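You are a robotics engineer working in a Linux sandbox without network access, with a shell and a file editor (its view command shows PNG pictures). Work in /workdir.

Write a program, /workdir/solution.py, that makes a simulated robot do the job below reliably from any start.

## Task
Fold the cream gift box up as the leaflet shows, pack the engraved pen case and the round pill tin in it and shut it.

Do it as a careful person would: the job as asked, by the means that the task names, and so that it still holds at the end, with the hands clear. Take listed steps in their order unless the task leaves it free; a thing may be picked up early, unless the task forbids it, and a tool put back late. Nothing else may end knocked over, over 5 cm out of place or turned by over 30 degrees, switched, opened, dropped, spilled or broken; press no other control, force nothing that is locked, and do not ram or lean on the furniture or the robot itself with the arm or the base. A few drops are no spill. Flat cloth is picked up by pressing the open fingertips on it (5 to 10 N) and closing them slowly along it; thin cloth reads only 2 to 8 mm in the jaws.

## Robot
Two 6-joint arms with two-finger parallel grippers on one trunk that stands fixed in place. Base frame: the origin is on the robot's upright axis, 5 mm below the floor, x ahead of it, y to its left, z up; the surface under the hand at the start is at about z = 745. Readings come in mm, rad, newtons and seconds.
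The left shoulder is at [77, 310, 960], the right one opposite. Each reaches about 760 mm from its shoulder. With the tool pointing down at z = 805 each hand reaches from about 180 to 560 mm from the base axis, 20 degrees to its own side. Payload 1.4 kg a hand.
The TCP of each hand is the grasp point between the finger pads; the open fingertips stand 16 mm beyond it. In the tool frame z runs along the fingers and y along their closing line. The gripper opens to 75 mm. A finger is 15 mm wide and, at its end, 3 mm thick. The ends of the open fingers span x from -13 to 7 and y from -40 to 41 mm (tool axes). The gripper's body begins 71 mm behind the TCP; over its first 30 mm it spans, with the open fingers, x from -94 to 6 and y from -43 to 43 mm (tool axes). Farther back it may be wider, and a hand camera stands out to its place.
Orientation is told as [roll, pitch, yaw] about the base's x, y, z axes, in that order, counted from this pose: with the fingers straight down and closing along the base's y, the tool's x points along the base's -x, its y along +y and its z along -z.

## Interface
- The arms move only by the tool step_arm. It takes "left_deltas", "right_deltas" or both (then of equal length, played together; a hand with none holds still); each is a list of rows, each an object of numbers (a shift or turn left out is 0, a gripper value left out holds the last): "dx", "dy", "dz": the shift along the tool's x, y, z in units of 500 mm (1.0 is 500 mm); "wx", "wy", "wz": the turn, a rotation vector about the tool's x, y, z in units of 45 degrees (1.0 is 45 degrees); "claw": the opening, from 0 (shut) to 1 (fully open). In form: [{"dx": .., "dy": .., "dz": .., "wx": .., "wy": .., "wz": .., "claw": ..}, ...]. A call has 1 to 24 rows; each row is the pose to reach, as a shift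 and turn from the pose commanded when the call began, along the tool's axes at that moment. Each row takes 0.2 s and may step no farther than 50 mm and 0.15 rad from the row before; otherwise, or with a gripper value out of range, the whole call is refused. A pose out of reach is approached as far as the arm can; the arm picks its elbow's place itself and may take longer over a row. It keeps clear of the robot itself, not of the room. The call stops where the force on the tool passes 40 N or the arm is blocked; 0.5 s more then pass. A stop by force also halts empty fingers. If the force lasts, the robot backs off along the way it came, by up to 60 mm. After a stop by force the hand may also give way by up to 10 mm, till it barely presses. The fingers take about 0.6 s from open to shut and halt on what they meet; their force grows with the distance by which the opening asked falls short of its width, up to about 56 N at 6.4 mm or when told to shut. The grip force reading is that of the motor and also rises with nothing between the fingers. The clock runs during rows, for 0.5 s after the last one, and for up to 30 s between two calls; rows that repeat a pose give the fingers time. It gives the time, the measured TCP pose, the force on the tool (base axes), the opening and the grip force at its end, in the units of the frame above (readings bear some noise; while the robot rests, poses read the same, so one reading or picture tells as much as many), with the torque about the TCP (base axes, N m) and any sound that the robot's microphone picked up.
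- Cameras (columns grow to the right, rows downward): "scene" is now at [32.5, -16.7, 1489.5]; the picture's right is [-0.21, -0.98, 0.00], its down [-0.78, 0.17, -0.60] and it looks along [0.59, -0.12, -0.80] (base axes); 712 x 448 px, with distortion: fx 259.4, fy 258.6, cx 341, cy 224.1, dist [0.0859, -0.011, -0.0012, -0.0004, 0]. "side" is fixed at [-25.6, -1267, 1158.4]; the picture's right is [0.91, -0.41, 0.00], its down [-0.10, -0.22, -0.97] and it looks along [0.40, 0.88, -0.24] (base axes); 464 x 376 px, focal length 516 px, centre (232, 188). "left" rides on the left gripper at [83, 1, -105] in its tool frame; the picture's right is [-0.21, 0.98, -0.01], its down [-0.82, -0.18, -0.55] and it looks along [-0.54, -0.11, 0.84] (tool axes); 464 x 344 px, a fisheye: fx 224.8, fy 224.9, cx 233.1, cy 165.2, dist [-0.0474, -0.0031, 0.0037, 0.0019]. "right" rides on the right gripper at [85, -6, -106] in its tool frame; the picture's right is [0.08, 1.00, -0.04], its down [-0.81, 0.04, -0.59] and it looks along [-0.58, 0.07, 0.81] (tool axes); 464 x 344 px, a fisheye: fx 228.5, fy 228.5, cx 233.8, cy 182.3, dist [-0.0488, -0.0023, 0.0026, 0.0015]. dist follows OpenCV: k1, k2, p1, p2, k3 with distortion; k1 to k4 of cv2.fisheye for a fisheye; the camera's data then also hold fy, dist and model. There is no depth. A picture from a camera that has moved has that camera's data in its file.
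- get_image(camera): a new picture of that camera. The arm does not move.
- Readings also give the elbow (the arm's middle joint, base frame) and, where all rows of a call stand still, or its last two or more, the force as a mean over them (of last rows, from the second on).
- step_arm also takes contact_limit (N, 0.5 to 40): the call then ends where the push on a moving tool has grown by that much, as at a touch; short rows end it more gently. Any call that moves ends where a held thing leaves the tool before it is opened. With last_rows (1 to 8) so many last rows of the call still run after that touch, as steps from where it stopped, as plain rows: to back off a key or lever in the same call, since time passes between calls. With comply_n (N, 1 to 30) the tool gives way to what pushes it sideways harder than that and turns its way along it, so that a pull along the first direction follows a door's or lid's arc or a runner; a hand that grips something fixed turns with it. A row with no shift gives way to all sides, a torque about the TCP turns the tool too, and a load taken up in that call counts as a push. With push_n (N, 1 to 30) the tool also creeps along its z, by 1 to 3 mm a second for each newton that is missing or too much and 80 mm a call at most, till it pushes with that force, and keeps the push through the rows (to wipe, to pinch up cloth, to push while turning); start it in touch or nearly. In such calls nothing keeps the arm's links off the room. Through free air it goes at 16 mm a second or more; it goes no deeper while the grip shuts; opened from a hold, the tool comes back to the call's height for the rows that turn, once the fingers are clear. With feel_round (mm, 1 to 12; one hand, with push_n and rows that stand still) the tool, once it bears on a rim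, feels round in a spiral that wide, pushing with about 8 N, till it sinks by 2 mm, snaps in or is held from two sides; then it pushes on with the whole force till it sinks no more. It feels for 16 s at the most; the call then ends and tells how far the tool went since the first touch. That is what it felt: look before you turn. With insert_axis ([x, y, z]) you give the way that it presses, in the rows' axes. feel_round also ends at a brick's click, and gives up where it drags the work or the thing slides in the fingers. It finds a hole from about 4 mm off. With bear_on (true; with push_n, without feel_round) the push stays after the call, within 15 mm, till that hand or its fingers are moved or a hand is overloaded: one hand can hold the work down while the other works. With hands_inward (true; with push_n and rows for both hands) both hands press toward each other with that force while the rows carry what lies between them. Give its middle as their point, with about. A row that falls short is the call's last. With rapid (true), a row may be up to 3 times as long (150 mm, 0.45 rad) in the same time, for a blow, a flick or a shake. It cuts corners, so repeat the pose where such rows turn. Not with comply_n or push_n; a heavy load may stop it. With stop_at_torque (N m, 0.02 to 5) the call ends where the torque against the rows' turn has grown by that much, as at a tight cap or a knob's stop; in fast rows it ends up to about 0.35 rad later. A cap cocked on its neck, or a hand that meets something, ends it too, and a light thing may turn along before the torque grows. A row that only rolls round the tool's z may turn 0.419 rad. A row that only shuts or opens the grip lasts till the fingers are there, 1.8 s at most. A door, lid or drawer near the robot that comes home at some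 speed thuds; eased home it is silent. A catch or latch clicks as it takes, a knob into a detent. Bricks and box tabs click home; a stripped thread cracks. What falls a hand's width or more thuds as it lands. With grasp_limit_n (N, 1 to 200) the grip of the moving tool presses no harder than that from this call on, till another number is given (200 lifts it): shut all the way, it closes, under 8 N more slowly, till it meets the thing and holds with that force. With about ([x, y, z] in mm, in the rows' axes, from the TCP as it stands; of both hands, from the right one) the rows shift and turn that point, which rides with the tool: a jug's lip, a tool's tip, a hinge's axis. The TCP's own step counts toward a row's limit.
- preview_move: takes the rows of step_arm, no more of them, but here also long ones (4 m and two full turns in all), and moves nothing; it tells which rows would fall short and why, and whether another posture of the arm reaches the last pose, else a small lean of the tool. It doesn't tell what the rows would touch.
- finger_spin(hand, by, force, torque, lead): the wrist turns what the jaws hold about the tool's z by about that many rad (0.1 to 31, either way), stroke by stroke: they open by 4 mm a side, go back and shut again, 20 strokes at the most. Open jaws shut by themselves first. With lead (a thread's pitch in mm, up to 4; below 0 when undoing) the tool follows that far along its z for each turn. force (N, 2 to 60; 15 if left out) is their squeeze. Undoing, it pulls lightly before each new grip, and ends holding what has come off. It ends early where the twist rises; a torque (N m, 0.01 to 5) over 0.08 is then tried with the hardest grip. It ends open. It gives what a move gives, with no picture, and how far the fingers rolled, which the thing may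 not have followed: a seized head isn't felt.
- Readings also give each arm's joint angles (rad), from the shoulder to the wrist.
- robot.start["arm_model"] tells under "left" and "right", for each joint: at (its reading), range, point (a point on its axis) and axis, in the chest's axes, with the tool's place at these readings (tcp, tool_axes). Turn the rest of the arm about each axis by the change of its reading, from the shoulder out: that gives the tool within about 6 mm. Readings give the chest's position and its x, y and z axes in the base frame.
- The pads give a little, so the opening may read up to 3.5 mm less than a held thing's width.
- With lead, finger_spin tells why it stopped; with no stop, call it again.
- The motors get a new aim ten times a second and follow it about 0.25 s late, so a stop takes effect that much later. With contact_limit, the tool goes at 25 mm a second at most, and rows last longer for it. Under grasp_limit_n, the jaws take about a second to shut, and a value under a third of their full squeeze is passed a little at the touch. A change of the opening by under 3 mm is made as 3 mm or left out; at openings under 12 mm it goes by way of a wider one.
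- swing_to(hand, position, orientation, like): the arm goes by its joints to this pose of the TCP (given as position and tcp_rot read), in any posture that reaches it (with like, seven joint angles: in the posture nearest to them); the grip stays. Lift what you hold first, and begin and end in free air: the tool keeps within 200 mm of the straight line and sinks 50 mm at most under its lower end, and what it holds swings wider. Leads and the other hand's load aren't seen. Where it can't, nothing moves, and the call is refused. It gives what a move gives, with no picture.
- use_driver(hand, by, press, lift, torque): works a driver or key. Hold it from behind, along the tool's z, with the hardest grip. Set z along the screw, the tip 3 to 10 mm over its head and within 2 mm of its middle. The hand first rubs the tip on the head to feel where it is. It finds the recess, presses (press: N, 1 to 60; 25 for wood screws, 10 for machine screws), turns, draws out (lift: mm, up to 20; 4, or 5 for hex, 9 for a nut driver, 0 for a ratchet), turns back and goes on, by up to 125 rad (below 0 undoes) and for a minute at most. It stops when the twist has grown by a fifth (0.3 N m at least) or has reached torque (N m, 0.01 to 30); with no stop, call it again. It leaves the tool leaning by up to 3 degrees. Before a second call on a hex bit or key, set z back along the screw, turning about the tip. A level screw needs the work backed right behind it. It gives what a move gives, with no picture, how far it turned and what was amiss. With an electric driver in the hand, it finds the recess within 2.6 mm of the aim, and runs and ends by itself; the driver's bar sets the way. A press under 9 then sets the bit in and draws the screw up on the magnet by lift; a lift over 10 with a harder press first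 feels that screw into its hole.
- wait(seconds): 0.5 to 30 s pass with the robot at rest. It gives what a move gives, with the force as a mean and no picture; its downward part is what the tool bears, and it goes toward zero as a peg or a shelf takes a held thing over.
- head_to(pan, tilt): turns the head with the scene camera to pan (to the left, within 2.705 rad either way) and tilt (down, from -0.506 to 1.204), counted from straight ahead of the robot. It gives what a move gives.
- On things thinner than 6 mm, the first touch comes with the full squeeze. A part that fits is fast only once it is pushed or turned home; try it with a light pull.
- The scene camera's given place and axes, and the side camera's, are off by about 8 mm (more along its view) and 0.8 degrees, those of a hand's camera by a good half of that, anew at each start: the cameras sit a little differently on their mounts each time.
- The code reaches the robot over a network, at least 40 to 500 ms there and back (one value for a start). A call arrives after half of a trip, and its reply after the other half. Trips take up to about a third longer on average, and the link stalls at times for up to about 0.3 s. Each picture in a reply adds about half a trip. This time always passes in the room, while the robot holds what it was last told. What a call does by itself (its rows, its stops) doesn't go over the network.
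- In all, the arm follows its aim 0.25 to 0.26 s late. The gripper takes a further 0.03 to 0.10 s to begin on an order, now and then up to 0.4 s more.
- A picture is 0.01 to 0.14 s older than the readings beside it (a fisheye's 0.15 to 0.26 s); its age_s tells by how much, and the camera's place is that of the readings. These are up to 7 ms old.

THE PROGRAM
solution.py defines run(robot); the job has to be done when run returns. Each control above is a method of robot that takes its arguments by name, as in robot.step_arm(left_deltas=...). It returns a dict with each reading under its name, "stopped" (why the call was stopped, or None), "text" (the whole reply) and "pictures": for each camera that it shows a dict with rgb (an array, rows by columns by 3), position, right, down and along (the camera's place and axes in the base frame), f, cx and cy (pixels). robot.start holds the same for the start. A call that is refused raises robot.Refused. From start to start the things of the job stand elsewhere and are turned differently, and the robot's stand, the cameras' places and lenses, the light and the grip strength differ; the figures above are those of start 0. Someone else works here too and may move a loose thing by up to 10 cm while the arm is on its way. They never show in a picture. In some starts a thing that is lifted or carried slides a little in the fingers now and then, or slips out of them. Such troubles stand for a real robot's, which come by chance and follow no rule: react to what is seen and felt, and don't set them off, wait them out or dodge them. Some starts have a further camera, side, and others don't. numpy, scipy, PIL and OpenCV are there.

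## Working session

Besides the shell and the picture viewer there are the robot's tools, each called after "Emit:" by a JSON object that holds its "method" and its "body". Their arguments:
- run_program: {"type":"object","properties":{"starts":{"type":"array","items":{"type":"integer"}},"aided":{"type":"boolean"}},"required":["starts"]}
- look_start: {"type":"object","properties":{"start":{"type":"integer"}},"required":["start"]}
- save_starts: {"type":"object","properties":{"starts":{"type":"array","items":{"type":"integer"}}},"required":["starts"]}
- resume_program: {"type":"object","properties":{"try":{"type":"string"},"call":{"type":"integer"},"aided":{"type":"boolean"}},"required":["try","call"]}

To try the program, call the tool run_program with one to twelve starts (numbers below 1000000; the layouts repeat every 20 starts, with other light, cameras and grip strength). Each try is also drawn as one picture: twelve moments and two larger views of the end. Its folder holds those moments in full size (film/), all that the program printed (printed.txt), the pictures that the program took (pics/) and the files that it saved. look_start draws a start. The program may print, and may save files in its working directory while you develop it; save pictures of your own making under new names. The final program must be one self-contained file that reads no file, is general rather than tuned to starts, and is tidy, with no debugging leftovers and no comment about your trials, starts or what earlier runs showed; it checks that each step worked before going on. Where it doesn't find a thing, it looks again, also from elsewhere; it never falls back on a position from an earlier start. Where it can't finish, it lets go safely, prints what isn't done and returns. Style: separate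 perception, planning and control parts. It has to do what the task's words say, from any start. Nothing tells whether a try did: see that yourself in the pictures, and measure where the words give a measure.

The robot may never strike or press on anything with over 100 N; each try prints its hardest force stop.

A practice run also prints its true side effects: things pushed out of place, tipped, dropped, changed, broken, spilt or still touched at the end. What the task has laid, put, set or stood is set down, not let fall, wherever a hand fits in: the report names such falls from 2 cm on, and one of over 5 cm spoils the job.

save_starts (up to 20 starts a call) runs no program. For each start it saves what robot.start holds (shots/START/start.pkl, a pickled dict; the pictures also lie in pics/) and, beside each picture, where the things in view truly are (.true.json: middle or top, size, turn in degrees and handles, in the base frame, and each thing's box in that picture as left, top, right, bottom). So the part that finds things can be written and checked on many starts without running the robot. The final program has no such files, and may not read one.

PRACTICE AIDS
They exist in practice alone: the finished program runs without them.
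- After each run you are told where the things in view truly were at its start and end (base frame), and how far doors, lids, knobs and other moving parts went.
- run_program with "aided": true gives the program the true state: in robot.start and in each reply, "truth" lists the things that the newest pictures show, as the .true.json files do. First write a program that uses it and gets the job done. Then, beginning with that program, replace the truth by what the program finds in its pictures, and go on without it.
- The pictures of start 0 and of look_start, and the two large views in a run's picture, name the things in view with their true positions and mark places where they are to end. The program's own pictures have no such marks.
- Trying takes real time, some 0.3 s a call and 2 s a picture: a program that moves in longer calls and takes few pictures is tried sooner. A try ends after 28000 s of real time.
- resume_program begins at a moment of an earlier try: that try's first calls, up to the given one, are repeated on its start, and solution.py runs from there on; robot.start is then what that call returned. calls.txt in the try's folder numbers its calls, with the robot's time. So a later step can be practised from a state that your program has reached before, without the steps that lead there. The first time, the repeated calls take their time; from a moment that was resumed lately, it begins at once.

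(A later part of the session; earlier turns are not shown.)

```bash
cd /workdir/dev && sed -n 1,300p plan.py
```

```text
# ======================================================================================
# Planning: the strokes that a hand could make
# ======================================================================================

SIDES = ("side+", "side-")
EARS = ("front ear+", "front ear-", "back ear+", "back ear-")
FRONT = ("front", "top", "inner")
WINGS = ("wing+", "wing-")


class Stroke:
    """A way for one hand: key aims with the box's shape at each, and what its fingers may touch."""

    def __init__(self, hand, keys, touch=(), cost=0.0, **details):
        self.hand, self.keys, self.touch, self.cost = hand, keys, touch, cost
        self.aims = [aim for aim, _ in keys]
        self.margin, self.balls = -np.inf, None
        vars(self).update(details)


def holds(shapes, spots, force, first=None):
    """Shut fingers press on a spot (panel, x, y, cost) and go with it; first is the shape before they do."""
    first = first or shapes[0]
    lying = set.intersection(*(set(shape.lying) for shape in shapes))
    for hand, (name, x, y, cost), lean, swing in product(HANDS, spots, (20, 30, 42), (0, 30, 60, -30)):
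        side = 1 if hand == "left" else -1
        rot = tilt(EZ, side * swing) @ tilt(EX, -side * lean) @ TOOL_DOWN

        def key(shape, push=0.0, name=name, spot=(x, y, CARD / 2), rot=rot):
            return Aim(shape.point(name, spot), rot, 0, -push * EZ)

        away = 30 * (EZ - rot[:, 2])
        keys = [(key(first).moved(away), first)] + [(key(shape, force), shape) for shape in shapes]
        yield Stroke(hand, keys, lying | {name}, cost + (lean > 40) * force / 2, key=key, away=away, first=first, shapes=shapes)


def rolls(box, name):
    """One fingertip on a flat panel beside its crease and one against its edge roll it up."""
    panel, flat = box.panels[name], box.folded({name: 0})
    origin, axes = np.r_[flat.frame(name)[0][:2], box.origin[2] + CARD], box.flat_axes(name)
    edge = panel.outline[panel.outline[:, 0] > panel.length - 1, 1]
    raised = {angle: box.folded({name: angle}) for angle in (34, 28, 17, 14)}
    for hand, along, sign, top in product(HANDS, (0, 0.25, -0.25, 0.55, -0.55), (1, -1), (34, 28)):
        place = edge.mean() + along * (20 if name == "inner" else np.ptp(edge) / 2)

        def pose(angle, lift, span, gap, force=0.0, place=place, grip=pointing(-EZ, sign * EX)):
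            rot = axes @ tilt(EY, -angle)
            return Aim(origin + axes @ [-2, place, lift] + rot[:, 0] * span / 2, rot @ grip, gap, -force * EZ)

        span = panel.length + 8
        keys = [(pose(-4, 30, span, span), box), (pose(-4, 0, span, span, 24), box),
                (pose(top, 0, span - 7, span - 7, 20), raised[top]), (pose(top - 12, 40, span + 9, span + 9), raised[top / 2])]
        yield Stroke(hand, keys, [*flat.lying, name, panel.parent], abs(along) * 4 + (34 - top) / 2,
                     pose=pose, top=top, length=panel.length)


def bearing(box, name, along, face, depth):
    """Where a fingertip is when the finger, whose face runs along `face`, bears on a panel's outside."""
    origin, axes = box.frame(name)
    edge = origin + axes @ [box.panels[name].length, along, -CARD / 2]
    return edge + depth * (face if face @ axes[:, 2] < 0 else -axes[:, 0])


def course(box, name, stations):
    """Shapes that lead through the stations' angles, in steps of about 2 mm at the panel's edge."""
    shapes, edge = [box], [box.panels[name].length, 0, 0]
    for angles in stations:
        start, end = shapes[-1], shapes[-1].folded(angles)
        count = int(0.575 * np.linalg.norm(end.point(name, edge) - start.point(name, edge))) + 1
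        shapes += [start.toward(end, (k + 1) / count) for k in range(count)]
    return shapes


def hooks(shapes, name, offsets):
    """One finger hooks under a lifted panel's edge and pushes it through a course."""
    box, axes = shapes[0], shapes[0].flat_axes(name)
    depth = min(box.panels[name].length / 4, box.lift(name) - 1.5)
    rest = box.folded({name: max(0.5 * shapes[-1].angles[name], box.angles[name])})
    for hand, along, sign, lean, cant in product(HANDS, offsets, (1, -1), (10, 18, 26), (0, 15, -15, 30, -30)):
        rot = axes @ tilt(EY, lean) @ tilt(EX, cant) @ pointing(-EZ, sign * EX)

        def key(shape, force, along=along, sign=sign, lean=lean, rot=rot):
            tip = bearing(shape, name, along, axes @ tilt(EY, lean) @ -EZ, depth) + EZ * 6 * abs(rot[2, 0])
            jam = np.interp(shape.slope(name), (35, 55, 75), (12 - lean / 5, 4, 0)) * (force > 0)
            return Aim(tip - rot[:, 1] * sign * 25, rot, 50, shape.frame(name)[1] @ [-jam, 0, force])

        ready, clear = key(box, 0).moved(axes[:, 0] * 9), key(rest, 0).moved(axes[:, 0] * 5)
        keys = [(ready.moved(EZ * 35), box), (ready, box)] + [(key(s, 8), s) for s in shapes[::-len(shapes) // 3][::-1]]
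        keys += [(clear, rest), (clear.moved(EZ * 45), rest)]
        yield Stroke(hand, keys, [*box.lying, name], abs(along) / 20 + abs(cant) / 10 + (26 - lean) / 2, key=key, shapes=shapes)


def curls(shapes):
    """One fingertip rolls the inner wall over into the box while the other finger stays outside."""
    box, axes = shapes[0], shapes[0].flat_axes("inner")
    home = box.folded(dict.fromkeys(FRONT, 90))
    for hand, sign, cant in product(HANDS, (1, -1), (0, 15, -15)):
        def key(shape, force, gap=None, sign=sign, cant=cant):
            angle = shape.slope("inner")
            gap = np.interp(angle, (100, 160), (30, 66)) if gap is None else gap
            rot = axes @ tilt(EY, np.interp(angle, (60, 130), (35, 0))) @ tilt(EX, cant) @ pointing(-EZ, sign * EX)
            tip = shape.point("inner", [box.panels["inner"].length - 16, 0, -CARD / 2 - np.interp(angle, (120, 180), (3, 0))])
            return Aim(tip + rot[:, 1] * sign * gap / 2, rot, gap, force * shape.frame("inner")[1][:, 2])

        ready = key(box, 0).moved(axes[:, 0] * 14)
        keys = [(ready.moved(EZ * 40), box), (ready, box)] + [(key(s, 10), s) for s in shapes[::-len(shapes) // 3][::-1]]
        keys += [(key(home, 0, 10), home), (key(home, 0, 30).moved(EZ * 70), home)]
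        yield Stroke(hand, keys, ("base", *FRONT), abs(cant) / 5, key=key, shapes=shapes, home=home)


def pinches(name, grips, shapes, depth, pushes=None, touch=()):
    """Shut fingers carry a panel through some shapes. A grip is a point, the fingers' way and a cost."""
    pushes = pushes or [np.zeros(3)] * len(shapes)
    for hand, sign, (point, way, cost) in product(HANDS, (1, -1), grips):
        def key(shape, gap, back=0.0, push=(0, 0, 0), point=point, local=pointing([*way, 0], sign * EZ)):
            origin, axes = shape.frame(name)
            return Aim(origin + axes @ ([*point, 0] - local[:, 2] * back), axes @ local, gap, push)

        keys = [(key(shapes[0], 28, depth + 25), shapes[0]), (key(shapes[0], 28), shapes[0])]
        keys += [(key(shape, CARD, 0, push), shape) for shape, push in zip(shapes[1:], pushes[1:])]
        keys += [(key(shapes[-1], 24, depth + 25), shapes[-1])]
        yield Stroke(hand, keys, (name, shapes[0].panels[name].parent, *touch), cost,
                     key=key, shapes=shapes, pushes=pushes, along=point[1], entry=[keys[1][0]] * 2)


def edge_grips(box, name, depth, offsets=(0,), slants=(0, 0.3, -0.3, 0.6, -0.6)):
    return [((box.panels[name].length - depth, along), (-np.cos(slant), np.sin(slant)), abs(slant) * 10 + abs(along) / 20)
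            for slant in slants for along in offsets]


def scoops(box, name, shapes, pushes):
    """Pinches whose lower finger first slides along the table under the panel's lifted edge."""
    out, lifted, halfway = box.flat_axes(name)[:, 0], shapes[0].frame(name)[1], box.toward(shapes[0], 0.5)
    for pinch in pinches(name, edge_grips(box, name, 22, (0, 30, -30)), shapes, 22, pushes):
        grip, up = pinch.aims[1], lifted[:, 2]
        edge = box.point(name, [box.panels[name].length, pinch.along, 0])
        edge[2] = box.origin[2] + 2.5 + 7 * abs(grip.rot[2, 0])
        before, under = (grip.but(tip=edge + out * reach + up * 14) for reach in (12, -10))
        entry = [before, before.but(push=-1.5 * EZ), under.but(push=-1.5 * EZ),
                 grip.but(tip=bearing(halfway, name, pinch.along, -lifted[:, 0], 22) + up * 14), grip.moved(up * 12.4), grip.but(gap=8)]
        yield Stroke(pinch.hand, [(before.moved(40 * EZ), box), (under, box)] + pinch.keys[1:], pinch.touch, pinch.cost,
                     key=pinch.key, shapes=shapes, pushes=pushes, entry=entry)


def closed(box, lid, flap=None):
    return box.folded({"back": 90, "lid": lid, "flap": flap or box.angles["flap"], **dict.fromkeys(WINGS, 90)})


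def closers(box):
    """Shut fingers lift the lid; then one finger on the lid and one on the back wall bend it over."""
    axes, rim = box.flat_axes("lid"), box.panels["lid"].length - 25
    upright = box if box.slope("lid") > 75 else box.folded({"back": 80, "lid": max(box.angles["lid"], 8)})
    for hand, sign, cant in product(HANDS, (1, -1), (0, 15, -15)):
        def key(shape, press=0.0, shove=0.0, radius=55.0, lean=None, off=0.0, sign=sign, cant=cant):
            tip, gap = shape.point("lid", [radius, 0, -CARD / 2 - 1 - off]), 0.0
            if lean is None:
                heel = (shape.point("back", [box.size[2] - 10, 0, -CARD / 2]) - tip) @ axes
                lean, gap = min(np.degrees(np.arctan2(-heel[2], heel[0])), 45), min(np.linalg.norm(heel), OPENING)
            rot = axes @ tilt(EY, lean) @ tilt(EX, cant) @ pointing(-EZ, sign * EX)
            return Aim(tip + rot[:, 1] * sign * gap / 2, rot, gap, press * shape.frame("lid")[1][:, 2] - shove * axes[:, 0])

        if upright is box:
            keys, lifting = [(key(box, off=25), box), (key(box), box)], []
        else:
            lifting = [key(box.toward(upright, k), 1, 0, rim, 70 - 20 * k) for k in np.linspace(0, 1, 5)]
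            keys = [(key(box, 0, 0, rim + 60, 70, 10), box), (key(box, 0, 0, rim, 70, 6), box), (lifting[-1], upright), (key(upright), upright)]
        keys += [(key(closed(box, lid), press, shove), closed(box, lid)) for lid, press, shove in ((66, 3, 7), (90, 8, 5))]
        keys += [(key(closed(box, 90), radius=50).moved(40 * EZ), closed(box, 90, 90))]
        yield Stroke(hand, keys, ("lid", "back", "flap", *EARS), abs(cant) / 3, key=key, upright=upright, lifting=lifting)


def tuckers(box):
    """Shut fingers back up the front wall and then bend the lid's flap in behind it."""
    axes = box.flat_axes("front")
    for hand, spin, cant, lean in product(HANDS, (0, 180, 90, -90), (0, 15, -15, 30, -30), (60, 50)):
        def key(shape, name, radius, force=0.0, off=0.0, rot=axes @ tilt(EY, lean) @ tilt(EX, cant) @ tilt(EZ, spin) @ pointing(-EZ, EX)):
            return Aim(shape.point(name, [radius, 0, -CARD / 2]) + axes[:, 0] * off, rot, 0, -force * axes[:, 0])

        keys = [(key(box, "front", 30, 0, 35), box), (key(box, "front", 25), closed(box, 62, 65))]
        keys += [(key(closed(box, lid, 105), "flap", 20, 6), closed(box, lid, 105)) for lid in (62, 79)]
        keys += [(key(closed(box, 90), "lid", box.panels["lid"].length - 15).moved(45 * EZ), closed(box, 90, 90))]
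        yield Stroke(hand, keys, ("lid", "flap", *FRONT, *EARS), abs(cant) / 5 + (60 - lean) / 3 + (spin % 180) / 30, key=key)


# ======================================================================================
# Planning: the choices for each step, as one list of strokes for each hand that it takes
# ======================================================================================

def front_shapes(*rows):
    return [dict(zip(FRONT, row)) for row in rows]


def base_spots(*places):
    return [("base", 0, y, abs(y - places[0]) / 20) for y in places]


def to_lift_edge(name, box):
    return [rolls(box, name)]


def to_raise_side(name, box):
    shapes = course(box, name, [{name: angle} for angle in (75, 130, 172) if angle > box.angles[name]])
    spots = [("base", x * box.panels[name].axes[0, 0], y, 0) for x in (0, -30) for y in (-35, 0, 35)]
    return hooks(shapes, name, (20, -20, 50, -50)), holds([box, shapes[-1]], spots, 22)


def to_turn_ear(name, most, box):
    panel = box.panels[name]
    up = panel.axes[0, 1] * np.sign(panel.hinge[0])
    point = panel.length - 9, up * ((panel.outline[:, 1] * up).max() - 22)
    grips = [(point, (-np.sin(slant), -up * np.cos(slant)), abs(slant - 0.3) * 10) for slant in (0, 0.15, 0.3, 0.5)]
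    shapes = [box] + [box.folded({panel.parent: 87, name: a}) for a in (max(50, box.angles[name]), 105, most, 92)]
    spots = [("lid", box.panels["lid"].length / 2, 0, 0), ("inner", box.size[2] / 2, 0, 0)]
    return pinches(name, grips, shapes, 22), holds([box], spots, 10)


def to_raise_front(box):
    shapes = [box.folded(angles) for angles in front_shapes((20, 5, 16), (50, 5, 14), (88, 5, 14), (48, 0, 5))]
    pushes = [force * shape.frame("front")[1][:, 2] for force, shape in zip((0, 1, 3, 0), shapes)]
    return scoops(box, "inner", shapes, pushes), holds([box, shapes[2]], base_spots(30, 0, -30), 20)


def to_crease_top(box):
    depth = box.panels["inner"].length + 4.5
    shapes = [box.folded(angles) for angles in [{"inner": 4}] + front_shapes((35, 45, 4), (24, 110, 4), (36, 64, 4))]
    pushes = [force * shape.frame("front")[1][:, 2] for force, shape in zip((0, -5, -7, 0), shapes)]
    return (pinches("inner", edge_grips(box, "inner", depth, slants=(0,)), shapes, depth, pushes, ["front"]),
            holds([box], [("back", 22, 0, 0)], 18))


def to_curl_inner(box):
    stations = [row for row in ((72, 66, 13), (86, 80, 26)) if sum(row) > box.slope("inner")] + [(86, 92, 45)]
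    shapes = course(box, "inner", front_shapes(*stations))
    return curls(shapes), holds([box, shapes[-1]], base_spots(30, 0, -30), 15)


def to_raise_back(box):
    shapes = [box.folded({"back": angle}) for angle in (max(38 - box.angles["flap"], 8), 45, 86, 45, 20)]
    pushes = [force * shape.frame("lid")[1][:, 0] for force, shape in zip((0, 1, 2, 0, 0), shapes)]
    return scoops(box, "flap", shapes, pushes), holds([box, shapes[2]], base_spots(-50, -20, 10), 18)


def to_fold_on_lid(name, most, box):
    pressed = box.folded({"base": -box.angles["back"], "lid": 0})
    shapes = course(pressed, name, [{name: angle} for angle in (75, 130) if box.angles[name] < angle < most] + [{name: most}])
    spots = [("lid", box.panels["lid"].length / 2 - x, y, 0) for x in (35, 0) for y in (0, 30, -30)]
    return hooks(shapes, name, (0, 20, -20)), holds([pressed, shapes[-1]], spots, 22, box)


def to_shut(box):
    return closers(box), tuckers(box)


def to_carry(goal, box):
    shapes = [box.toward(goal, share) for share in (0, 0.5, 1)]
    return [[stroke for name in SIDES if box.angles[name] > 55
             for stroke in pinches(name, edge_grips(box, name, 22, (0, 35, -35)), shapes, 22)]]


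def to_drag(goal, box):
    shapes = [box.toward(goal, share) for share in (0, 0.5, 1)]
    return (holds(shapes, [("base", x, box.size[1] / 2 - 25, abs(x) / 20) for x in (0, 50, -50)], 5),
            holds(shapes, [("lid", box.size[1] / 2, y, abs(y) / 20) for y in (0, 50, -50)], 5))


def to_move_thing(name, thing, goal, box):
    """A thing is taken across its width, lifted just over what is in its way and set down."""
    way = np.linspace(thing.centre, goal.centre, 30)
    near = np.linalg.norm(box.balls[:, None, :2] - way[:, :2], axis=-1).min(1) < thing.size[0] / 2 + 15
    level = max(box.balls[near, 2].max(initial=0), thing.centre[2]) + 20
    spins = product(range(0, 360, 30), range(0, 360, 45)) if thing.round else product((0, 180), (0, 180))
    for hand, (first, last), lean in product(HANDS, spins, (0, 15, -15, 30, -30, 45, -45)):
        def stroke(seen, hand=hand, first=first, last=last, lean=lean):
            low, grip = EZ * (3 + 9 * abs(np.sin(np.radians(lean)))), tilt(EY, lean) @ TOOL_DOWN
            yaw = seen.yaw + np.pi * np.round((thing.yaw - seen.yaw) / np.pi)
            take = Aim(seen.centre + low, turn(EZ, yaw) @ tilt(EZ, first) @ grip, min(thing.size[1] + 26, OPENING))
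            put = Aim(goal.centre + low, goal.rot @ tilt(EZ, last) @ grip, thing.size[1] + 12)
            lifted, over = (aim.but(tip=[*aim.tip[:2], level + low[2]], gap=thing.size[1]) for aim in (take, put))
            aims = [take.moved(70 * EZ), take, lifted, lifted.toward(over, 0.5), over, put, put.moved(70 * EZ)]
            return Stroke(hand, [(aim, box) for aim in aims], (name, *box.lying), abs(lean) / 5 + take.angle_to(put), goal=goal, redrawn=stroke)

        if np.cos(thing.yaw - goal.yaw + np.radians(first - last)) > -0.8:
            yield stroke(thing)


def seat(name, box):
    """Where a thing is to lie in the box."""
    along = box.size[1] * (0.16 if THINGS[name].round else -0.22)
    return THINGS[name].placed(box.point("base", [0, along, CARD / 2]), box.yaw)


def in_the_way(thing, box, taken):
    return apart(thing.balls, taken) < np.clip(apart(thing.balls, box.balls), 8, 18) and not packed(thing, box)


def packed(thing, box):
    reach = np.abs((thing.corners() - box.point("base", [0, -3, 0])) @ box.rot).max(0)
    return (reach[:2] < box.size[:2] / 2 - [11, 16]).all()
```

```bash
cd /workdir/dev && sed -n 300,560p plan.py
```

```text
    return (reach[:2] < box.size[:2] / 2 - [11, 16]).all()


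# ======================================================================================
# Planning: choosing strokes, places for the box and ways through the air
# ======================================================================================

ENOUGH = 25.0
READY = np.array([-0.3, 0.05, 1.25, 1.25, 1.57, 0.0])


class Places:
    """Many places (x, y, yaw) for the box, to which whatever goes with it can be moved at once."""

    def __init__(self, box, places):
        self.box, self.places = box, places
        self.rots = Rot.from_rotvec(np.outer(places[:, 2] - box.yaw, EZ)).as_matrix()
        self.shifts = np.column_stack([places[:, :2], np.full(len(places), box.origin[2])]) - self.rots @ box.origin

    def moved(self, balls, which=slice(None)):
        points = balls[:, :3] @ self.rots[which].transpose(0, 2, 1) + self.shifts[which, None]
        return np.concatenate([points, np.broadcast_to(balls[:, 3:], (*points.shape[:2], 1))], -1)

    def box_at(self, index):
        return self.box.placed([*self.places[index, :2], self.box.origin[2]], self.places[index, 2])


def leeway(q, spare):
    """How far joint angles are from the ends of the arm's reach, roughly in mm."""
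    return np.minimum((np.minimum(q - JOINT_RANGE[:, 0], JOINT_RANGE[:, 1] - q).min(-1) - 0.03) * 200, (spare - 3) * 1.5)


class Planner:
    """Picks the ways that keep the arms within their ranges and clear of everything."""

    DECK_EDGE, DECK_MIDDLE, DECK_HALF = 170.0, 822.0, 33.0

    def __init__(self, models, world):
        self.models, self.world = models, world
        self.chance = np.random.default_rng(0)

    def balls(self, hand, q, gap):
        return arm_balls(hand, q, self.models[hand].aim(q, gap))

    def off_furniture(self, balls):
        """How far balls are from the robot's deck and from the leaflet."""
        p, r, table = balls[..., :3], balls[..., 3], self.world.table
        gaps = np.hypot(np.maximum(p[..., 0] - self.DECK_EDGE, 0), np.maximum(abs(p[..., 2] - self.DECK_MIDDLE) - self.DECK_HALF, 0)) - 12
        if table and table.leaflet:
            middle, axes, half = table.leaflet
            gaps = np.minimum(gaps, np.linalg.norm(np.maximum(abs((p - middle) @ axes) - half, 0), axis=-1) - 5 - self.world.doubt)
        return (gaps - r).min(-1)

    def off_things(self, balls, touch=()):
        return min([apart(balls[FINGERS * (name in touch):], thing.balls) for name, thing in self.world.things.items()], default=ENOUGH)

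    def on_table(self, balls):
        """How far fingertips that are down on the table are from its edge."""
        tips = balls[..., [0, FINGERS // 2], :3]
        return np.where(tips[..., 2] < self.world.box.origin[2] + 10, -beyond(tips[..., :2], self.world.table.outline), ENOUGH).min(-1)

    @staticmethod
    def off_box(balls, box, touch=()):
        p, r = balls[:, :3], balls[:, 3]
        slack = np.where(np.arange(len(r)) < FINGERS, 10.0, 0.0) - r
        gaps = box.distances(p) + slack
        gaps[[name in touch for name in box.panels], :FINGERS] = ENOUGH
        return min(gaps.min(), (p[:, 2] - box.origin[2] + slack)[r > 4].min() * 1.5)

    def rate(self, stroke, floor=0.0):
        """Notes a stroke's smallest margin, unless that is under the floor."""
        hand, postures, margin, swept = stroke.hand, [], ENOUGH, []
        for aim in stroke.aims:
            q, spare = self.models[hand].joints(aim)
            postures.append([q, q + levers(hand, q, TIP) @ aim.push / JOINT_STIFFNESS] if aim.push.any() else [q])
            margin = min(margin, leeway(np.array(postures[-1]), spare).min())
            if margin < floor:
                return False
        for (aim, box), posture in zip(stroke.keys, postures):
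            balls = [arm_balls(hand, posture[0], aim)] + [self.balls(hand, q, aim.gap) for q in posture[1:]]
            margin = min(margin, self.off_furniture(balls[0]), self.off_furniture(balls[-1]) + 5,
                         self.off_things(balls[0], stroke.touch), self.off_box(balls[0], box, stroke.touch),
                         self.on_table(balls[0]) if aim.push.any() else ENOUGH)
            if margin < floor:
                return False
            swept += [b[b[:, 3] > 4] for b in balls]
        stroke.margin, stroke.balls = margin, np.vstack(swept)
        return True

    def ranked(self, strokes, count):
        best = []
        for stroke in sorted(strokes, key=lambda s: s.cost):
            floor = best[-1].margin - best[-1].cost + stroke.cost if len(best) == count else 0.0
            if floor >= ENOUGH:
                break
            if self.rate(stroke, max(floor, 0.0)):
                best = sorted(best + [stroke], key=lambda s: s.cost - s.margin)[:count]
        return best

    def choose(self, choices, vary=0.0):
        """The best stroke for each hand that a step takes, and their margin. With vary, chance has a say."""
        works, *helps = [list(strokes) for strokes in choices]
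        for stroke in works:
            stroke.cost += self.chance.uniform(0, vary)
        works = self.ranked(works, 20 if helps else 1)
        if not works or not helps:
            return works, works[0].margin if works else -1
        best, score = ([], -1), -np.inf
        for work, hold in product(works, self.ranked(helps[0], 50)):
            margin, cost = min(work.margin, hold.margin), work.cost + hold.cost
            if work.hand != hold.hand and margin - cost > score:
                cost += max(abs(np.cross(aim.tip - hold.aims[1].tip, aim.push)[2]) for aim in work.aims) / 50
                margin = min(margin, apart(work.balls, hold.balls) - 12) if margin - cost > score else 0
                if margin > 0 and margin - cost > score:
                    best, score = ([work, hold], margin), margin - cost
        return best

    def screen(self, strokes, places):
        """A quick guess at how good each hand's best stroke would be with the box at each of the places."""
        best = {hand: np.full(len(places.places), -np.inf) for hand in HANDS}
        for stroke in sorted(strokes, key=lambda s: s.cost):
            shapes = [hand_balls(aim) for aim in stroke.aims]
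            own = min(self.off_box(balls, box, stroke.touch) for balls, (_, box) in zip(shapes, stroke.keys))
            floor = np.maximum(best[stroke.hand] + stroke.cost, 0)
            margin = np.full(len(floor), min(own, ENOUGH))
            for aim in stroke.aims:
                live = np.flatnonzero(margin > floor)
                pose = places.rots[live] @ aim.pos + places.shifts[live], places.rots[live] @ aim.rot
                margin[live] = np.minimum(margin[live], leeway(*self.models[stroke.hand].rough_joints(*pose)))
            for aim, balls in zip(stroke.aims, shapes):
                live = np.flatnonzero(margin > floor)
                moved = places.moved(balls, live)
                margin[live] = np.minimum(margin[live], np.minimum(self.off_furniture(moved), self.on_table(moved) if aim.push.any() else ENOUGH))
            best[stroke.hand] = np.where(margin > floor, margin - stroke.cost, best[stroke.hand])
        return np.array([best[hand] for hand in HANDS])

    def stands(self, places):
        """How far the box, at each place, is from the furniture and from tipping off the table."""
        box = places.box
        feet = [[*box.origin + box.rot @ [x * box.size[0], y * box.size[1], 0], 0] for x in (0.3, -0.3) for y in (0.5, -0.8)]
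        return np.minimum(self.off_furniture(places.moved(box.balls)), -beyond(places.moved(np.array(feet))[..., :2], self.world.table.outline).max(-1))

    def better_places(self, step):
        """Places for the box at which a step looks possible, the most promising first."""
        box = self.world.box
        square = np.pi * np.round(box.yaw / np.pi)
        home = np.array([375, 60 * np.cos(square), square])
        places = home + self.chance.normal(size=(2500, 3)) * [55, 110, 0.4]
        places = Places(box, np.vstack([home, places[self.stands(Places(box, places)) > 6][:1200]]))
        scores = [self.screen(strokes, places) for strokes in step(box)]
        score = np.minimum(scores[0], scores[-1][::-1] + 5).max(0) if len(scores) > 1 else scores[0].max(0)
        for centre in (home, [*box.origin[:2], box.yaw]):
            score -= np.linalg.norm((places.places - centre) * [1, 0.6, 200], axis=1) / 40
        for thing in self.world.things.values():
            score -= 8 * (apart(places.moved(box.balls), thing.balls) < 30)
        while np.isfinite(score).any():
            best = score.argmax()
            yield places.box_at(best)
            score -= 6 * np.exp(-(((places.places - places.places[best]) / [25, 70, 0.2]) ** 2).sum(1))
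            score[best] = -np.inf

    def sweep(self, goal):
        """What the box passes through on its way to a goal, or None if furniture is in that way."""
        box = self.world.box
        way = Places(box, np.linspace([*box.origin[:2], box.yaw], [*goal.origin[:2], goal.yaw], 9))
        gaps = self.stands(way)
        return way.moved(box.balls)[1:].reshape(-1, 4) if gaps.min() >= min(gaps[0] - 1, 0) else None

    def rearrangement(self, step, wanted):
        """Where the box has to go for a step, how it gets there, and the space that the things have to leave."""
        box, bare, best = self.world.box, Planner(self.models, self.world.without_things()), None
        transport = to_carry if max(box.angles[name] for name in SIDES) > 55 else to_drag
        for count, goal in enumerate(islice(self.better_places(step), 20)):
            swept = self.sweep(goal)
            strokes, margin = bare.choose(step(goal)) if swept is not None else ([], -1)
            for stop in (goal, box.toward(goal, 0.5)) if margin > wanted else ():
                moves = bare.choose(transport(stop, box))[0]
                taken = np.vstack([swept] + [stroke.balls for stroke in strokes + moves])
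                if moves and all(self.spare_spots(name, taken) for name, thing in self.world.things.items() if in_the_way(thing, box, taken)):
                    wanted, best = margin, (stop, transport, taken)
                    break
            if best and wanted > 12 - count:
                break
        return best

    def thing_move(self, name, goals, vary):
        for goal in goals[::len(goals) // 15 + 1]:
            strokes = self.choose([to_move_thing(name, self.world.things[name], goal, self.world.box)], vary)[0]
            if strokes:
                return strokes[0]
        raise Failed(f"the {name} is out of reach")

    def lookouts(self):
        """Aims from which the hands' cameras overlook the table."""
        for y, hand in product((400, 150), HANDS):
            aim = Aim([340, y if hand == "left" else -y, self.world.box.origin[2] + 200], tilt(EY, -30) @ TOOL_DOWN)
            if self.rate(Stroke(hand, [(aim, self.world.box)])):
                yield hand, aim

    def spare_spots(self, name, taken):
        """Places for a thing on its side of the table that are clear of some balls; the best first."""
        world, thing, rated = self.world, self.world.things[name], []
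        taken = np.vstack([taken, world.box.balls] + [t.balls for t in world.things.values() if t is not thing])
        for x, y, yaw in product(range(270, 560, 35), range(250, 640, 35), [0] if thing.round else [thing.yaw, 0]):
            spot = thing.placed([x, np.copysign(y, thing.centre[1] - world.box.origin[1]), world.box.origin[2]], yaw)
            gap = min(apart(spot.balls, taken), self.off_furniture(spot.balls), -beyond(spot.balls[:, :2], world.table.outline).max() - 20)
            if gap > 28 and world.box.distances(spot.centre[None]).min() > 20:
                rated.append((np.linalg.norm(spot.centre - thing.centre) / 3 - min(gap, 100), spot))
        return [spot for _, spot in sorted(rated, key=lambda pair: pair[0])]

    def viewpoints(self, hand, count):
        """Postures, as unlike as can be, from which the hand's camera sees much of the blank."""
        box, chance, postures = self.world.box, self.chance, []
        for _ in range(6000):
            rot = tilt(EZ, chance.uniform(0, 360)) @ tilt(EY, chance.uniform(0, 50)) @ tilt(EZ, chance.uniform(0, 360)) @ TOOL_DOWN
            aim = Aim(box.point("base", chance.uniform([-140, -300, 55], [140, 190, 120])), rot)
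            sights = (box.balls[:, :3] - aim.pos) @ rot - [84, 0, -105]
            seen = np.mean(sights @ [-0.45, 0, 0.89] > 0.77 * np.linalg.norm(sights, axis=1))
            own_side = aim.tip[1] * (1 if hand == "left" else -1) > -130
            if seen > 0.25 and own_side and len(postures) < 10 * count and self.rate(Stroke(hand, [(aim, box)]), 20):
                postures.append(self.models[hand].joints(aim)[0])
        chosen, weights = [READY], np.array([1.5, 1.5, 1.5, 1, 1, 0.6])
        for _ in range(min(count, len(postures))):
            chosen.append(max(postures, key=lambda q: np.linalg.norm((q - chosen) * weights, axis=1).min()))
        for i in range(1, len(chosen)):
            chosen[i:] = sorted(chosen[i:], key=lambda q, last=chosen[i - 1]: np.abs(q - last).sum())
        return [self.models[hand].aim(q, 0) for q in chosen[1:]]

    def route(self, hand, start, goal, gap, box, blocker):
        """Joint angles that lead from a start to a goal, round the box and the other arm."""
        def clear(q):
            balls = self.balls(hand, q, gap)
            return min(self.off_furniture(balls), self.off_things(balls), apart(balls, blocker) - 12,
                       self.off_box(balls, box) if box else ENOUGH)

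        def free(q0, q1):
            return all(clear(q) >= needed for q in np.linspace(q0, q1, int(np.abs(q1 - q0) @ [16, 16, 12, 8, 7, 4]) + 2))

        most = needed = min(ENOUGH, clear(start), clear(goal)) - 2
        if free(start, goal):
            return [start, goal]
        for eased, spread in product((0, 5, 10), np.linspace(0.05, 0.8, 250)):
            needed = most - eased
            vias = [np.clip(start + (goal - start) * share + (self.chance.normal(size=6) * 0.7 - np.eye(6)[1]) * spread,
                            JOINT_RANGE[:, 0] + 0.3, JOINT_RANGE[:, 1] - 0.1) for share in np.sort(self.chance.random(2))]
            route = [start, *vias, goal]
            if min(map(clear, vias)) >= needed and all(map(free, route, route[1:])):
                return route
        return None
```

```bash
cd /workdir/dev && cat ctl.py act.py
```

```text
# ======================================================================================
# Control
# ======================================================================================

class Stopped(Exception):
    """A move was cut short."""


class Failed(Exception):
    """A step can't be done or didn't work."""


def subdivided(ways, parts):
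    """Cuts the legs of the hands' ways alike, each into as many parts as any hand needs."""
    rows = {hand: [] for hand in ways}
    for legs in zip(*(zip(way, way[1:]) for way in ways.values())):
        count = int(np.ceil(max(1, *(parts(*leg) for leg in legs))))
        for hand, (start, end) in zip(ways, legs):
            rows[hand] += [start.toward(end, k / count) for k in range(1, count)] + [end]
    return rows


class Arms:
    """Moves the fingertips along true paths, allowing for the joints' errors, friction and give."""

    FRICTION = np.array([0.0045, 0.014, 0.009, 0.007, 0.009, 0.008])
    DROOP = np.array([0.0, 0.0, 0.002, 0.0, 0.0, 0.0])

    def __init__(self, robot):
        self.robot, self.clicks = robot, 0
        self.models = {hand: ArmModel(hand) for hand in HANDS}
        self.drive = {hand: np.zeros(6) for hand in HANDS}
        self.read(robot.start)
        self.sent = {hand: self.command(hand, self.q[hand], OPENING) for hand in HANDS}
        self.aim = {hand: self.at(hand) for hand in HANDS}

    def read(self, reply):
        self.reply = reply
        self.q = {hand: np.delete(reply[hand + "_joint angles"], 2) for hand in HANDS}
        self.clicks += sum(line.count("click") for line in reply["text"].splitlines() if "heard" in line)

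    @staticmethod
    def command(hand, q, gap):
        pos, rot = forward(hand, q)
        return Aim(pos + rot @ TIP, rot, gap)

    def gap(self, hand):
        return float(np.clip(self.reply[hand + "_finger_gap"], 0, OPENING))

    def pull(self, hand):
        """Which way each motor pulls, from -1 to 1."""
        return np.tanh((inverse(hand, self.sent[hand].pos, self.sent[hand].rot)[0] - self.q[hand]) / 0.004)

    def at(self, hand):
        return self.models[hand].aim(self.q[hand], self.gap(hand), self.pull(hand))

    def joints(self, hand, aim):
        return self.models[hand].joints(aim)[0]

    def balls(self, hand):
        return arm_balls(hand, self.q[hand], self.at(hand))

    def shortfall(self, hand):
        """The push that would bring the fingertips to where they are aimed."""
        arms = levers(hand, self.q[hand], TIP)
        return np.linalg.solve(arms.T @ (arms / JOINT_STIFFNESS[:, None]), self.aim[hand].tip - self.at(hand).tip)

    def move(self, ways, step=30.0, rest=0, **options):
        """Leads the hands through their aims together; step is the longest row in mm."""
        def parts(start, end):
            return max(np.linalg.norm(end.tip - start.tip) / step, start.angle_to(end) / min(0.1, step / 100),
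                       abs(end.gap - start.gap) / 25, np.linalg.norm(end.push - start.push) / 2.5)

        ways = {hand: way if isinstance(way, list) else [way] for hand, way in ways.items()}
        legs = max(map(len, ways.values()))
        rows = subdivided({hand: [self.aim[hand]] + way + way[-1:] * (legs - len(way)) for hand, way in ways.items()}, parts)
        self.play({hand: aims + aims[-1:] * rest for hand, aims in rows.items()}, **options)

    def travel(self, hand, route, gap):
        """Moves a hand through free air along a list of joint angles."""
        aims = []
        for start, end in zip(route, route[1:]):
            count = int(max(np.abs(end - start)[:3].sum() / 0.085, np.abs(end - start).sum() / 0.14)) + 1
            aims += [self.models[hand].aim(q, gap) for q in np.linspace(start, end, count + 1)[1:]]
        self.play({hand: aims})

    def play(self, aims, **options):
        """Sends one row for each aim, or more where the robot's limits ask for it."""
        rows = subdivided({hand: [self.sent[hand]] + [self.advance(hand, aim) for aim in way] for hand, way in aims.items()},
                          lambda start, end: max(np.linalg.norm(end.pos - start.pos) / 48, start.angle_to(end) / 0.145))
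        for first in range(0, max(map(len, rows.values())), 24):
            deltas = {hand + "_deltas": self.deltas(hand, way[first:first + 24]) for hand, way in rows.items()}
            self.read(self.robot.step_arm(**deltas, **options))
            short = [hand for hand in rows if self.reply["stopped"] or hand + " hand out of reach" in self.reply["text"]]
            for hand in short:
                self.sent[hand] = self.command(hand, self.q[hand], self.gap(hand))
            if short:
                self.aim.update({hand: self.at(hand) for hand in rows})
                raise Stopped(self.reply["stopped"] or "out of reach")

    def advance(self, hand, aim):
        """Takes on the next aim and gives the pose that has to be asked for."""
        q = self.joints(hand, aim)
        self.drive[hand] = np.clip(self.drive[hand] + (q - self.joints(hand, self.aim[hand])) / 0.002, -1, 1)
        self.aim[hand] = aim
        q = q + self.drive[hand] * (self.FRICTION + self.models[hand].play) - self.DROOP
        q = q + levers(hand, q, TIP) @ aim.push / JOINT_STIFFNESS
        return self.command(hand, np.clip(q, JOINT_RANGE[:, 0] + 0.02, JOINT_RANGE[:, 1] - 0.02), np.clip(aim.gap, 0, OPENING))

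    def deltas(self, hand, commands):
        start, self.sent[hand] = self.sent[hand], commands[-1]
        rows = [[*(c.pos - start.pos) @ start.rot / 500, *rotvec(start.rot.T @ c.rot) / (np.pi / 4), np.clip(c.gap / OPENING, 0, 1)]
                for c in commands]
        return [dict(zip(("dx", "dy", "dz", "wx", "wy", "wz", "claw"), map(float, row))) for row in rows]

    def settle(self, hand):
        """Makes the robot's commanded pose agree with the one kept here, which a stop upsets."""
        with suppress(self.robot.Refused):
            sent = self.sent[hand]
            self.read(self.robot.swing_to(hand=hand, position=sent.pos.tolist(), orientation=to_rpy(sent.rot).tolist()))


class Hands:
    """Carries out the planned strokes."""

    FULL_GRIP = 200

    def __init__(self, arms, planner, world):
        self.arms, self.planner, self.world = arms, planner, world
        self.hold = None

    def go(self, hand, aim, box=None):
        arms = self.arms
        start, goal = arms.joints(hand, arms.aim[hand]), arms.joints(hand, aim)
        if np.abs(goal - start).max() > 0.01:
            route = self.planner.route(hand, start, goal, aim.gap, box or self.world.box, arms.balls(other(hand)))
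            if route is None:
                raise Stopped("no free way for the " + hand + " hand")
            arms.travel(hand, route, aim.gap)

    def hover(self, stroke):
        self.go(stroke.hand, *stroke.keys[0])

    def park(self, hand, box=None):
        self.go(hand, self.arms.models[hand].aim(READY, self.arms.aim[hand].gap), box)

    def leave(self, *strokes):
        for stroke in strokes:
            self.park(stroke.hand, stroke.keys[-1][1])

    def let_go(self):
        """Opens both hands, draws them out of whatever they touch and takes them away."""
        arms = self.arms
        hands = sorted(HANDS, key=lambda hand: self.hold is not None and self.hold.hand == hand)
        self.hold = None
        for hand in hands:
            here = arms.at(hand)
            if self.world.box and here.tip[2] < self.world.box.origin[2] + 260:
                loose = here.but(gap=min(here.gap + 16, OPENING) if here.gap > 1 else 0)
                ways = [[loose.moved(-out * here.rot[:, 2]), loose.moved(up * EZ - out * here.rot[:, 2])]
                        for out, up in ((35, 55), (15, 60), (35, 20), (0, 50), (0, 20))]
                way = next((way for way in ways if all(leeway(*arms.models[hand].joints(aim)) > 0 for aim in way)), ways[-1])
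                with suppress(Stopped):
                    arms.move({hand: [here, loose, loose]}, grasp_limit_n=self.FULL_GRIP)
                with suppress(Stopped):
                    arms.move({hand: way}, step=10)
        for hand in hands * 2:
            with suppress(Stopped):
                self.park(hand)
        for hand in hands:
            arms.settle(hand)

    @contextmanager
    def holding(self, work, hold):
        """Brings the working hand to its start and away again, while the other one holds the blank down."""
        if hold:
            way = [hold.key(hold.first.toward(hold.shapes[0], share)) for share in np.linspace(0, 1, 4)]
            self.hold = hold
            self.arms.move({hold.hand: way + [hold.aims[1]]}, step=10)
        self.hover(work)
        yield
        self.leave(work)
        if hold:
            self.arms.move({hold.hand: way[::-1] + [hold.aims[0]]}, step=15)
            self.hold = None
            self.park(hold.hand, work.keys[-1][1].folded({"base": 0}))

    def braced(self, hand, aims, **options):
        """Moves the working hand while the holding hand takes up a share of its sideways push."""
        ways = {hand: aims}
        if self.hold:
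            held = self.hold.aims[1]
            ways[other(hand)] = [held.but(push=held.push - aim.push * [0.55, 0.55, 0]) for aim in aims]
        self.arms.move(ways, **options)

    def roll(self, stroke):
        arms, hand, pose = self.arms, stroke.hand, stroke.pose
        axis = unit(rotvec(pose(10, 0, 0, 0).rot @ pose(0, 0, 0, 0).rot.T))
        wide, span = stroke.length + 8, stroke.length - 1.5

        def rock(level, width, force, step):
            """Tips the hand until the finger on the card just bears most of the push, or just doesn't."""
            for _ in range(6):
                share = 0.5 - 1000 * (axis @ arms.reply[hand + "_torque"]) / width / max(arms.reply[hand + "_ft_force"][2], 5)
                if (share > 0.7) == (step > 0):
                    break
                level += step
                arms.move({hand: pose(level, 0, width, width, force)})
            return level

        level = -np.degrees(3.0 / wide)
        arms.move({hand: [pose(level, 0, wide, wide), pose(level, 0, wide, wide, 10)]}, step=5)
        level = rock(level, wide, 10, 0.9)
        arms.play({hand: [pose(level, 0, width, width, 10) for width in (wide - 3.2, wide - 6.4, span, span)]})
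        arms.move({hand: pose(level - 0.8, 0, span, span, 27)})
        level = rock(rock(level - 0.8, span, 27, -0.8), span, 27, 0.45)
        arms.play({hand: [pose(level, 0, span, span - 8, 27)]}, grasp_limit_n=17)
        for k, angle in enumerate((8, 20, stroke.top)):
            arms.move({hand: pose(angle, 0, span, span - 11.5 - 3.2 * k, 27 - k)}, step=4, rest=8 * (k == 2), grasp_limit_n=18 + k / 2)
        arms.move({hand: pose(stroke.top * 0.6, 0, span, arms.aim[hand].gap, 16)}, step=6)
        arms.play({hand: [pose(stroke.top * 0.6, 0, span + 8, span + 8, force) for force in (12, 8, 4, 0)]}, grasp_limit_n=self.FULL_GRIP)
        arms.move({hand: stroke.aims[-1]}, step=12)
        self.leave(stroke)

    def follow(self, work, limit):
        """Pushes a panel through its course, with as much force as the card needs, and tells that force."""
        arms, hand, shapes = self.arms, work.hand, work.shapes
        tips = np.array([work.key(shape, 0).tip for shape in shapes])
        run = np.r_[0, np.cumsum(np.linalg.norm(np.diff(tips, axis=0), axis=1))]
        self.braced(hand, [work.aims[1], work.key(shapes[0], 0), work.key(shapes[0], 1)], step=6)
        at, force, stalls = 0, 2.5, 0
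        for _ in range(50):
            ahead = min(np.searchsorted(run, run[at] + 10), len(run) - 1)
            self.braced(hand, [work.key(shapes[i], force) for i in ((at + ahead + 1) // 2, ahead)], step=8)
            passed = ((arms.at(hand).tip - tips) * np.gradient(tips, axis=0)).sum(1) > 0
            reached = next((i for i in range(max(at - 4, 0), len(run)) if not passed[i]), len(run) - 1)
            stalls += run[reached] - run[at] < 2 and force >= limit
            force = float(np.clip(force + np.clip((run[ahead] - run[reached]) * 0.17, -2.5, 2), 1, limit))
            at = reached
            if stalls == 2 or run[-1] - run[at] <= 2:
                break
        return force

    def hook(self, work, hold):
        with self.holding(work, hold):
            force, shapes = self.follow(work, 16), work.shapes
            self.braced(work.hand, [work.key(shapes[-1], force)], rest=12)
            self.braced(work.hand, [work.key(shapes[len(shapes) * 7 // 8], force / 2), work.key(shapes[len(shapes) * 3 // 4], 0),
                                    *work.aims[-2:]], step=8)

    def curl(self, work, hold):
        arms, hand = self.arms, work.hand
        with self.holding(work, hold):
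            force = max(self.follow(work, 20), 12)
            for share in np.linspace(0, 1, 6):
                shape = work.shapes[-1].toward(work.home, share)
                gap = (work.key(work.home, 0, 0).tip - work.key(shape, 0, 0).tip) @ shape.flat_axes("inner")[:, 0] + 3 * CARD
                arms.move({hand: work.key(shape, 0, gap).but(push=-force * EZ)})
            arms.move({hand: work.key(work.home, 0, 10).but(gap=0)}, rest=5)
            arms.move({hand: [arms.aim[hand].but(gap=30)] * 3 + [work.aims[-1]]}, step=12)

    def pinch(self, work, hold=None):
        """Takes a panel between the fingers and leads it on; a fold is kept at its farthest for a while."""
        arms, hand, shapes, pushes = self.arms, work.hand, work.shapes, work.pushes
        with self.holding(work, hold):
            for aim in work.entry:
                arms.move({hand: aim}, step=7)
            arms.move({hand: work.entry[-1].but(gap=0)}, rest=1)
            if not 0.5 < arms.gap(hand) < 8:
                raise Stopped("the card is not between the fingers")
            farthest = np.argmax([sum(shape.angles.values()) for shape in shapes])
            for i in range(1, len(shapes)):
                way = [work.key(shapes[i - 1].toward(shapes[i], share), 0, 0, pushes[i - 1] * (1 - share) + pushes[i] * share)
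                       for share in np.linspace(0, 1, 9)[1:]]
                self.braced(hand, way, step=10, rest=14 * (i == farthest))
            arms.move({hand: [work.key(shapes[-1], 24)] * 3 + work.aims[-1:]}, step=10)

    def drag(self, *strokes):
        """Slides the flat blank along the table under the fingertips of both hands."""
        self.hover(strokes[0])
        start, goal, ways = strokes[0].shapes[0], strokes[0].shapes[-1], {}
        for stroke in strokes:
            way = [stroke.key(start.toward(goal, share), 6) for share in np.linspace(0, 1, 8)]
            pulled = [aim.but(push=aim.push + 1.8 * unit(aim.tip - before.tip)) for before, aim in zip(way, way[1:])]
            ways[stroke.hand] = [way[0].relaxed(), way[0], *pulled, way[-1], way[-1].relaxed(), way[-1].relaxed().moved(stroke.away)]
        self.arms.move(ways, step=6)
        self.leave(*strokes)

    def shut(self, closer, tucker):
        arms, box = self.arms, self.world.box
        extra = {hand: np.zeros(3) for hand in HANDS}

        def both(closing, tucking):
            arms.move({closer.hand: closing, tucker.hand: tucking}, step=8)

        def insist(closing, tucking):
            """As both, with as much more push along the box and upward as the hands have so far lacked."""
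            for hand in HANDS:
                extra[hand] = box.rot @ np.clip((extra[hand] + 0.7 * arms.shortfall(hand)) @ box.rot, [0, -10, -10], [0, 10, 10])
            both(closing.but(push=closing.push + extra[closer.hand]), tucking.but(push=tucking.push + extra[tucker.hand]))

        def backing(force, off=0.0):
            return tucker.key(box, "front", 30, force, off)

        self.hover(closer)
        both(closer.aims[1], backing(0))
        both(closer.lifting + [closer.key(closer.upright, 2)], [backing(1)] * len(closer.lifting) + [backing(2)])
        both([closer.key(closed(box, max(lid, box.angles["lid"])), 3.5, 0.5) for lid in (10, 25, 40, 55, 66)],
             [backing(force) for force in (3.5, 3.5, 3, 2.5, 1.5)])
        both(closer.key(closed(box, 68), 3.6, -1.2), [backing(0, 35), tucker.key(closed(box, 68), "flap", 23, 0, 35)])
        extra[closer.hand] = arms.aim[closer.hand].push
        for lid, flap, force, off in ((69, None, 0, 15), (70, None, 0, 2), (70, 78, 1, 0), (70, 95, 2.5, 0), (70, 108, 3.5, 0),
                                      (72, 112, 3.5, 0), (75, 112, 3.5, 0), (78, 111, 3.5, 0), (81, 108, 3.5, 0), (82, 105, 3.5, 0)):
            insist(closer.key(closed(box, lid), force / 3, force), tucker.key(closed(box, lid, flap), "flap", 22, force, off))
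        both(closer.key(closed(box, 83), 6), tucker.key(closed(box, 80, 100), "flap", 20, 0, 25))
        both(closer.key(closed(box, 90), 8), arms.aim[tucker.hand].moved(40 * EZ))
        top = tucker.aims[-1].moved(-45 * EZ)
        both(arms.aim[closer.hand], [tucker.aims[-1], top, top.but(push=-8 * EZ)])
        both([closer.key(closed(box, 90)), closer.aims[-1]], [top, tucker.aims[-1]])
        self.leave(closer, tucker)

    def move_thing(self, stroke):
        arms, hand = self.arms, stroke.hand
        take, *carried, put, away = stroke.aims[1:]
        arms.move({hand: take}, step=10)
        arms.move({hand: take.but(gap=0)}, rest=4, grasp_limit_n=30)
        for way, step in ((carried, 15), ([put], 8)):
            if abs(arms.gap(hand) - carried[0].gap) > 11:
                raise Stopped("the thing is not between the fingers")
            arms.move({hand: [aim.but(gap=0) for aim in way]}, step=step, rest=1)
        wide = arms.gap(hand) + 13
        arms.move({hand: [aim.but(gap=wide) for aim in (put, put, put, away)]}, step=12, grasp_limit_n=self.FULL_GRIP)
        self.leave(stroke)
```

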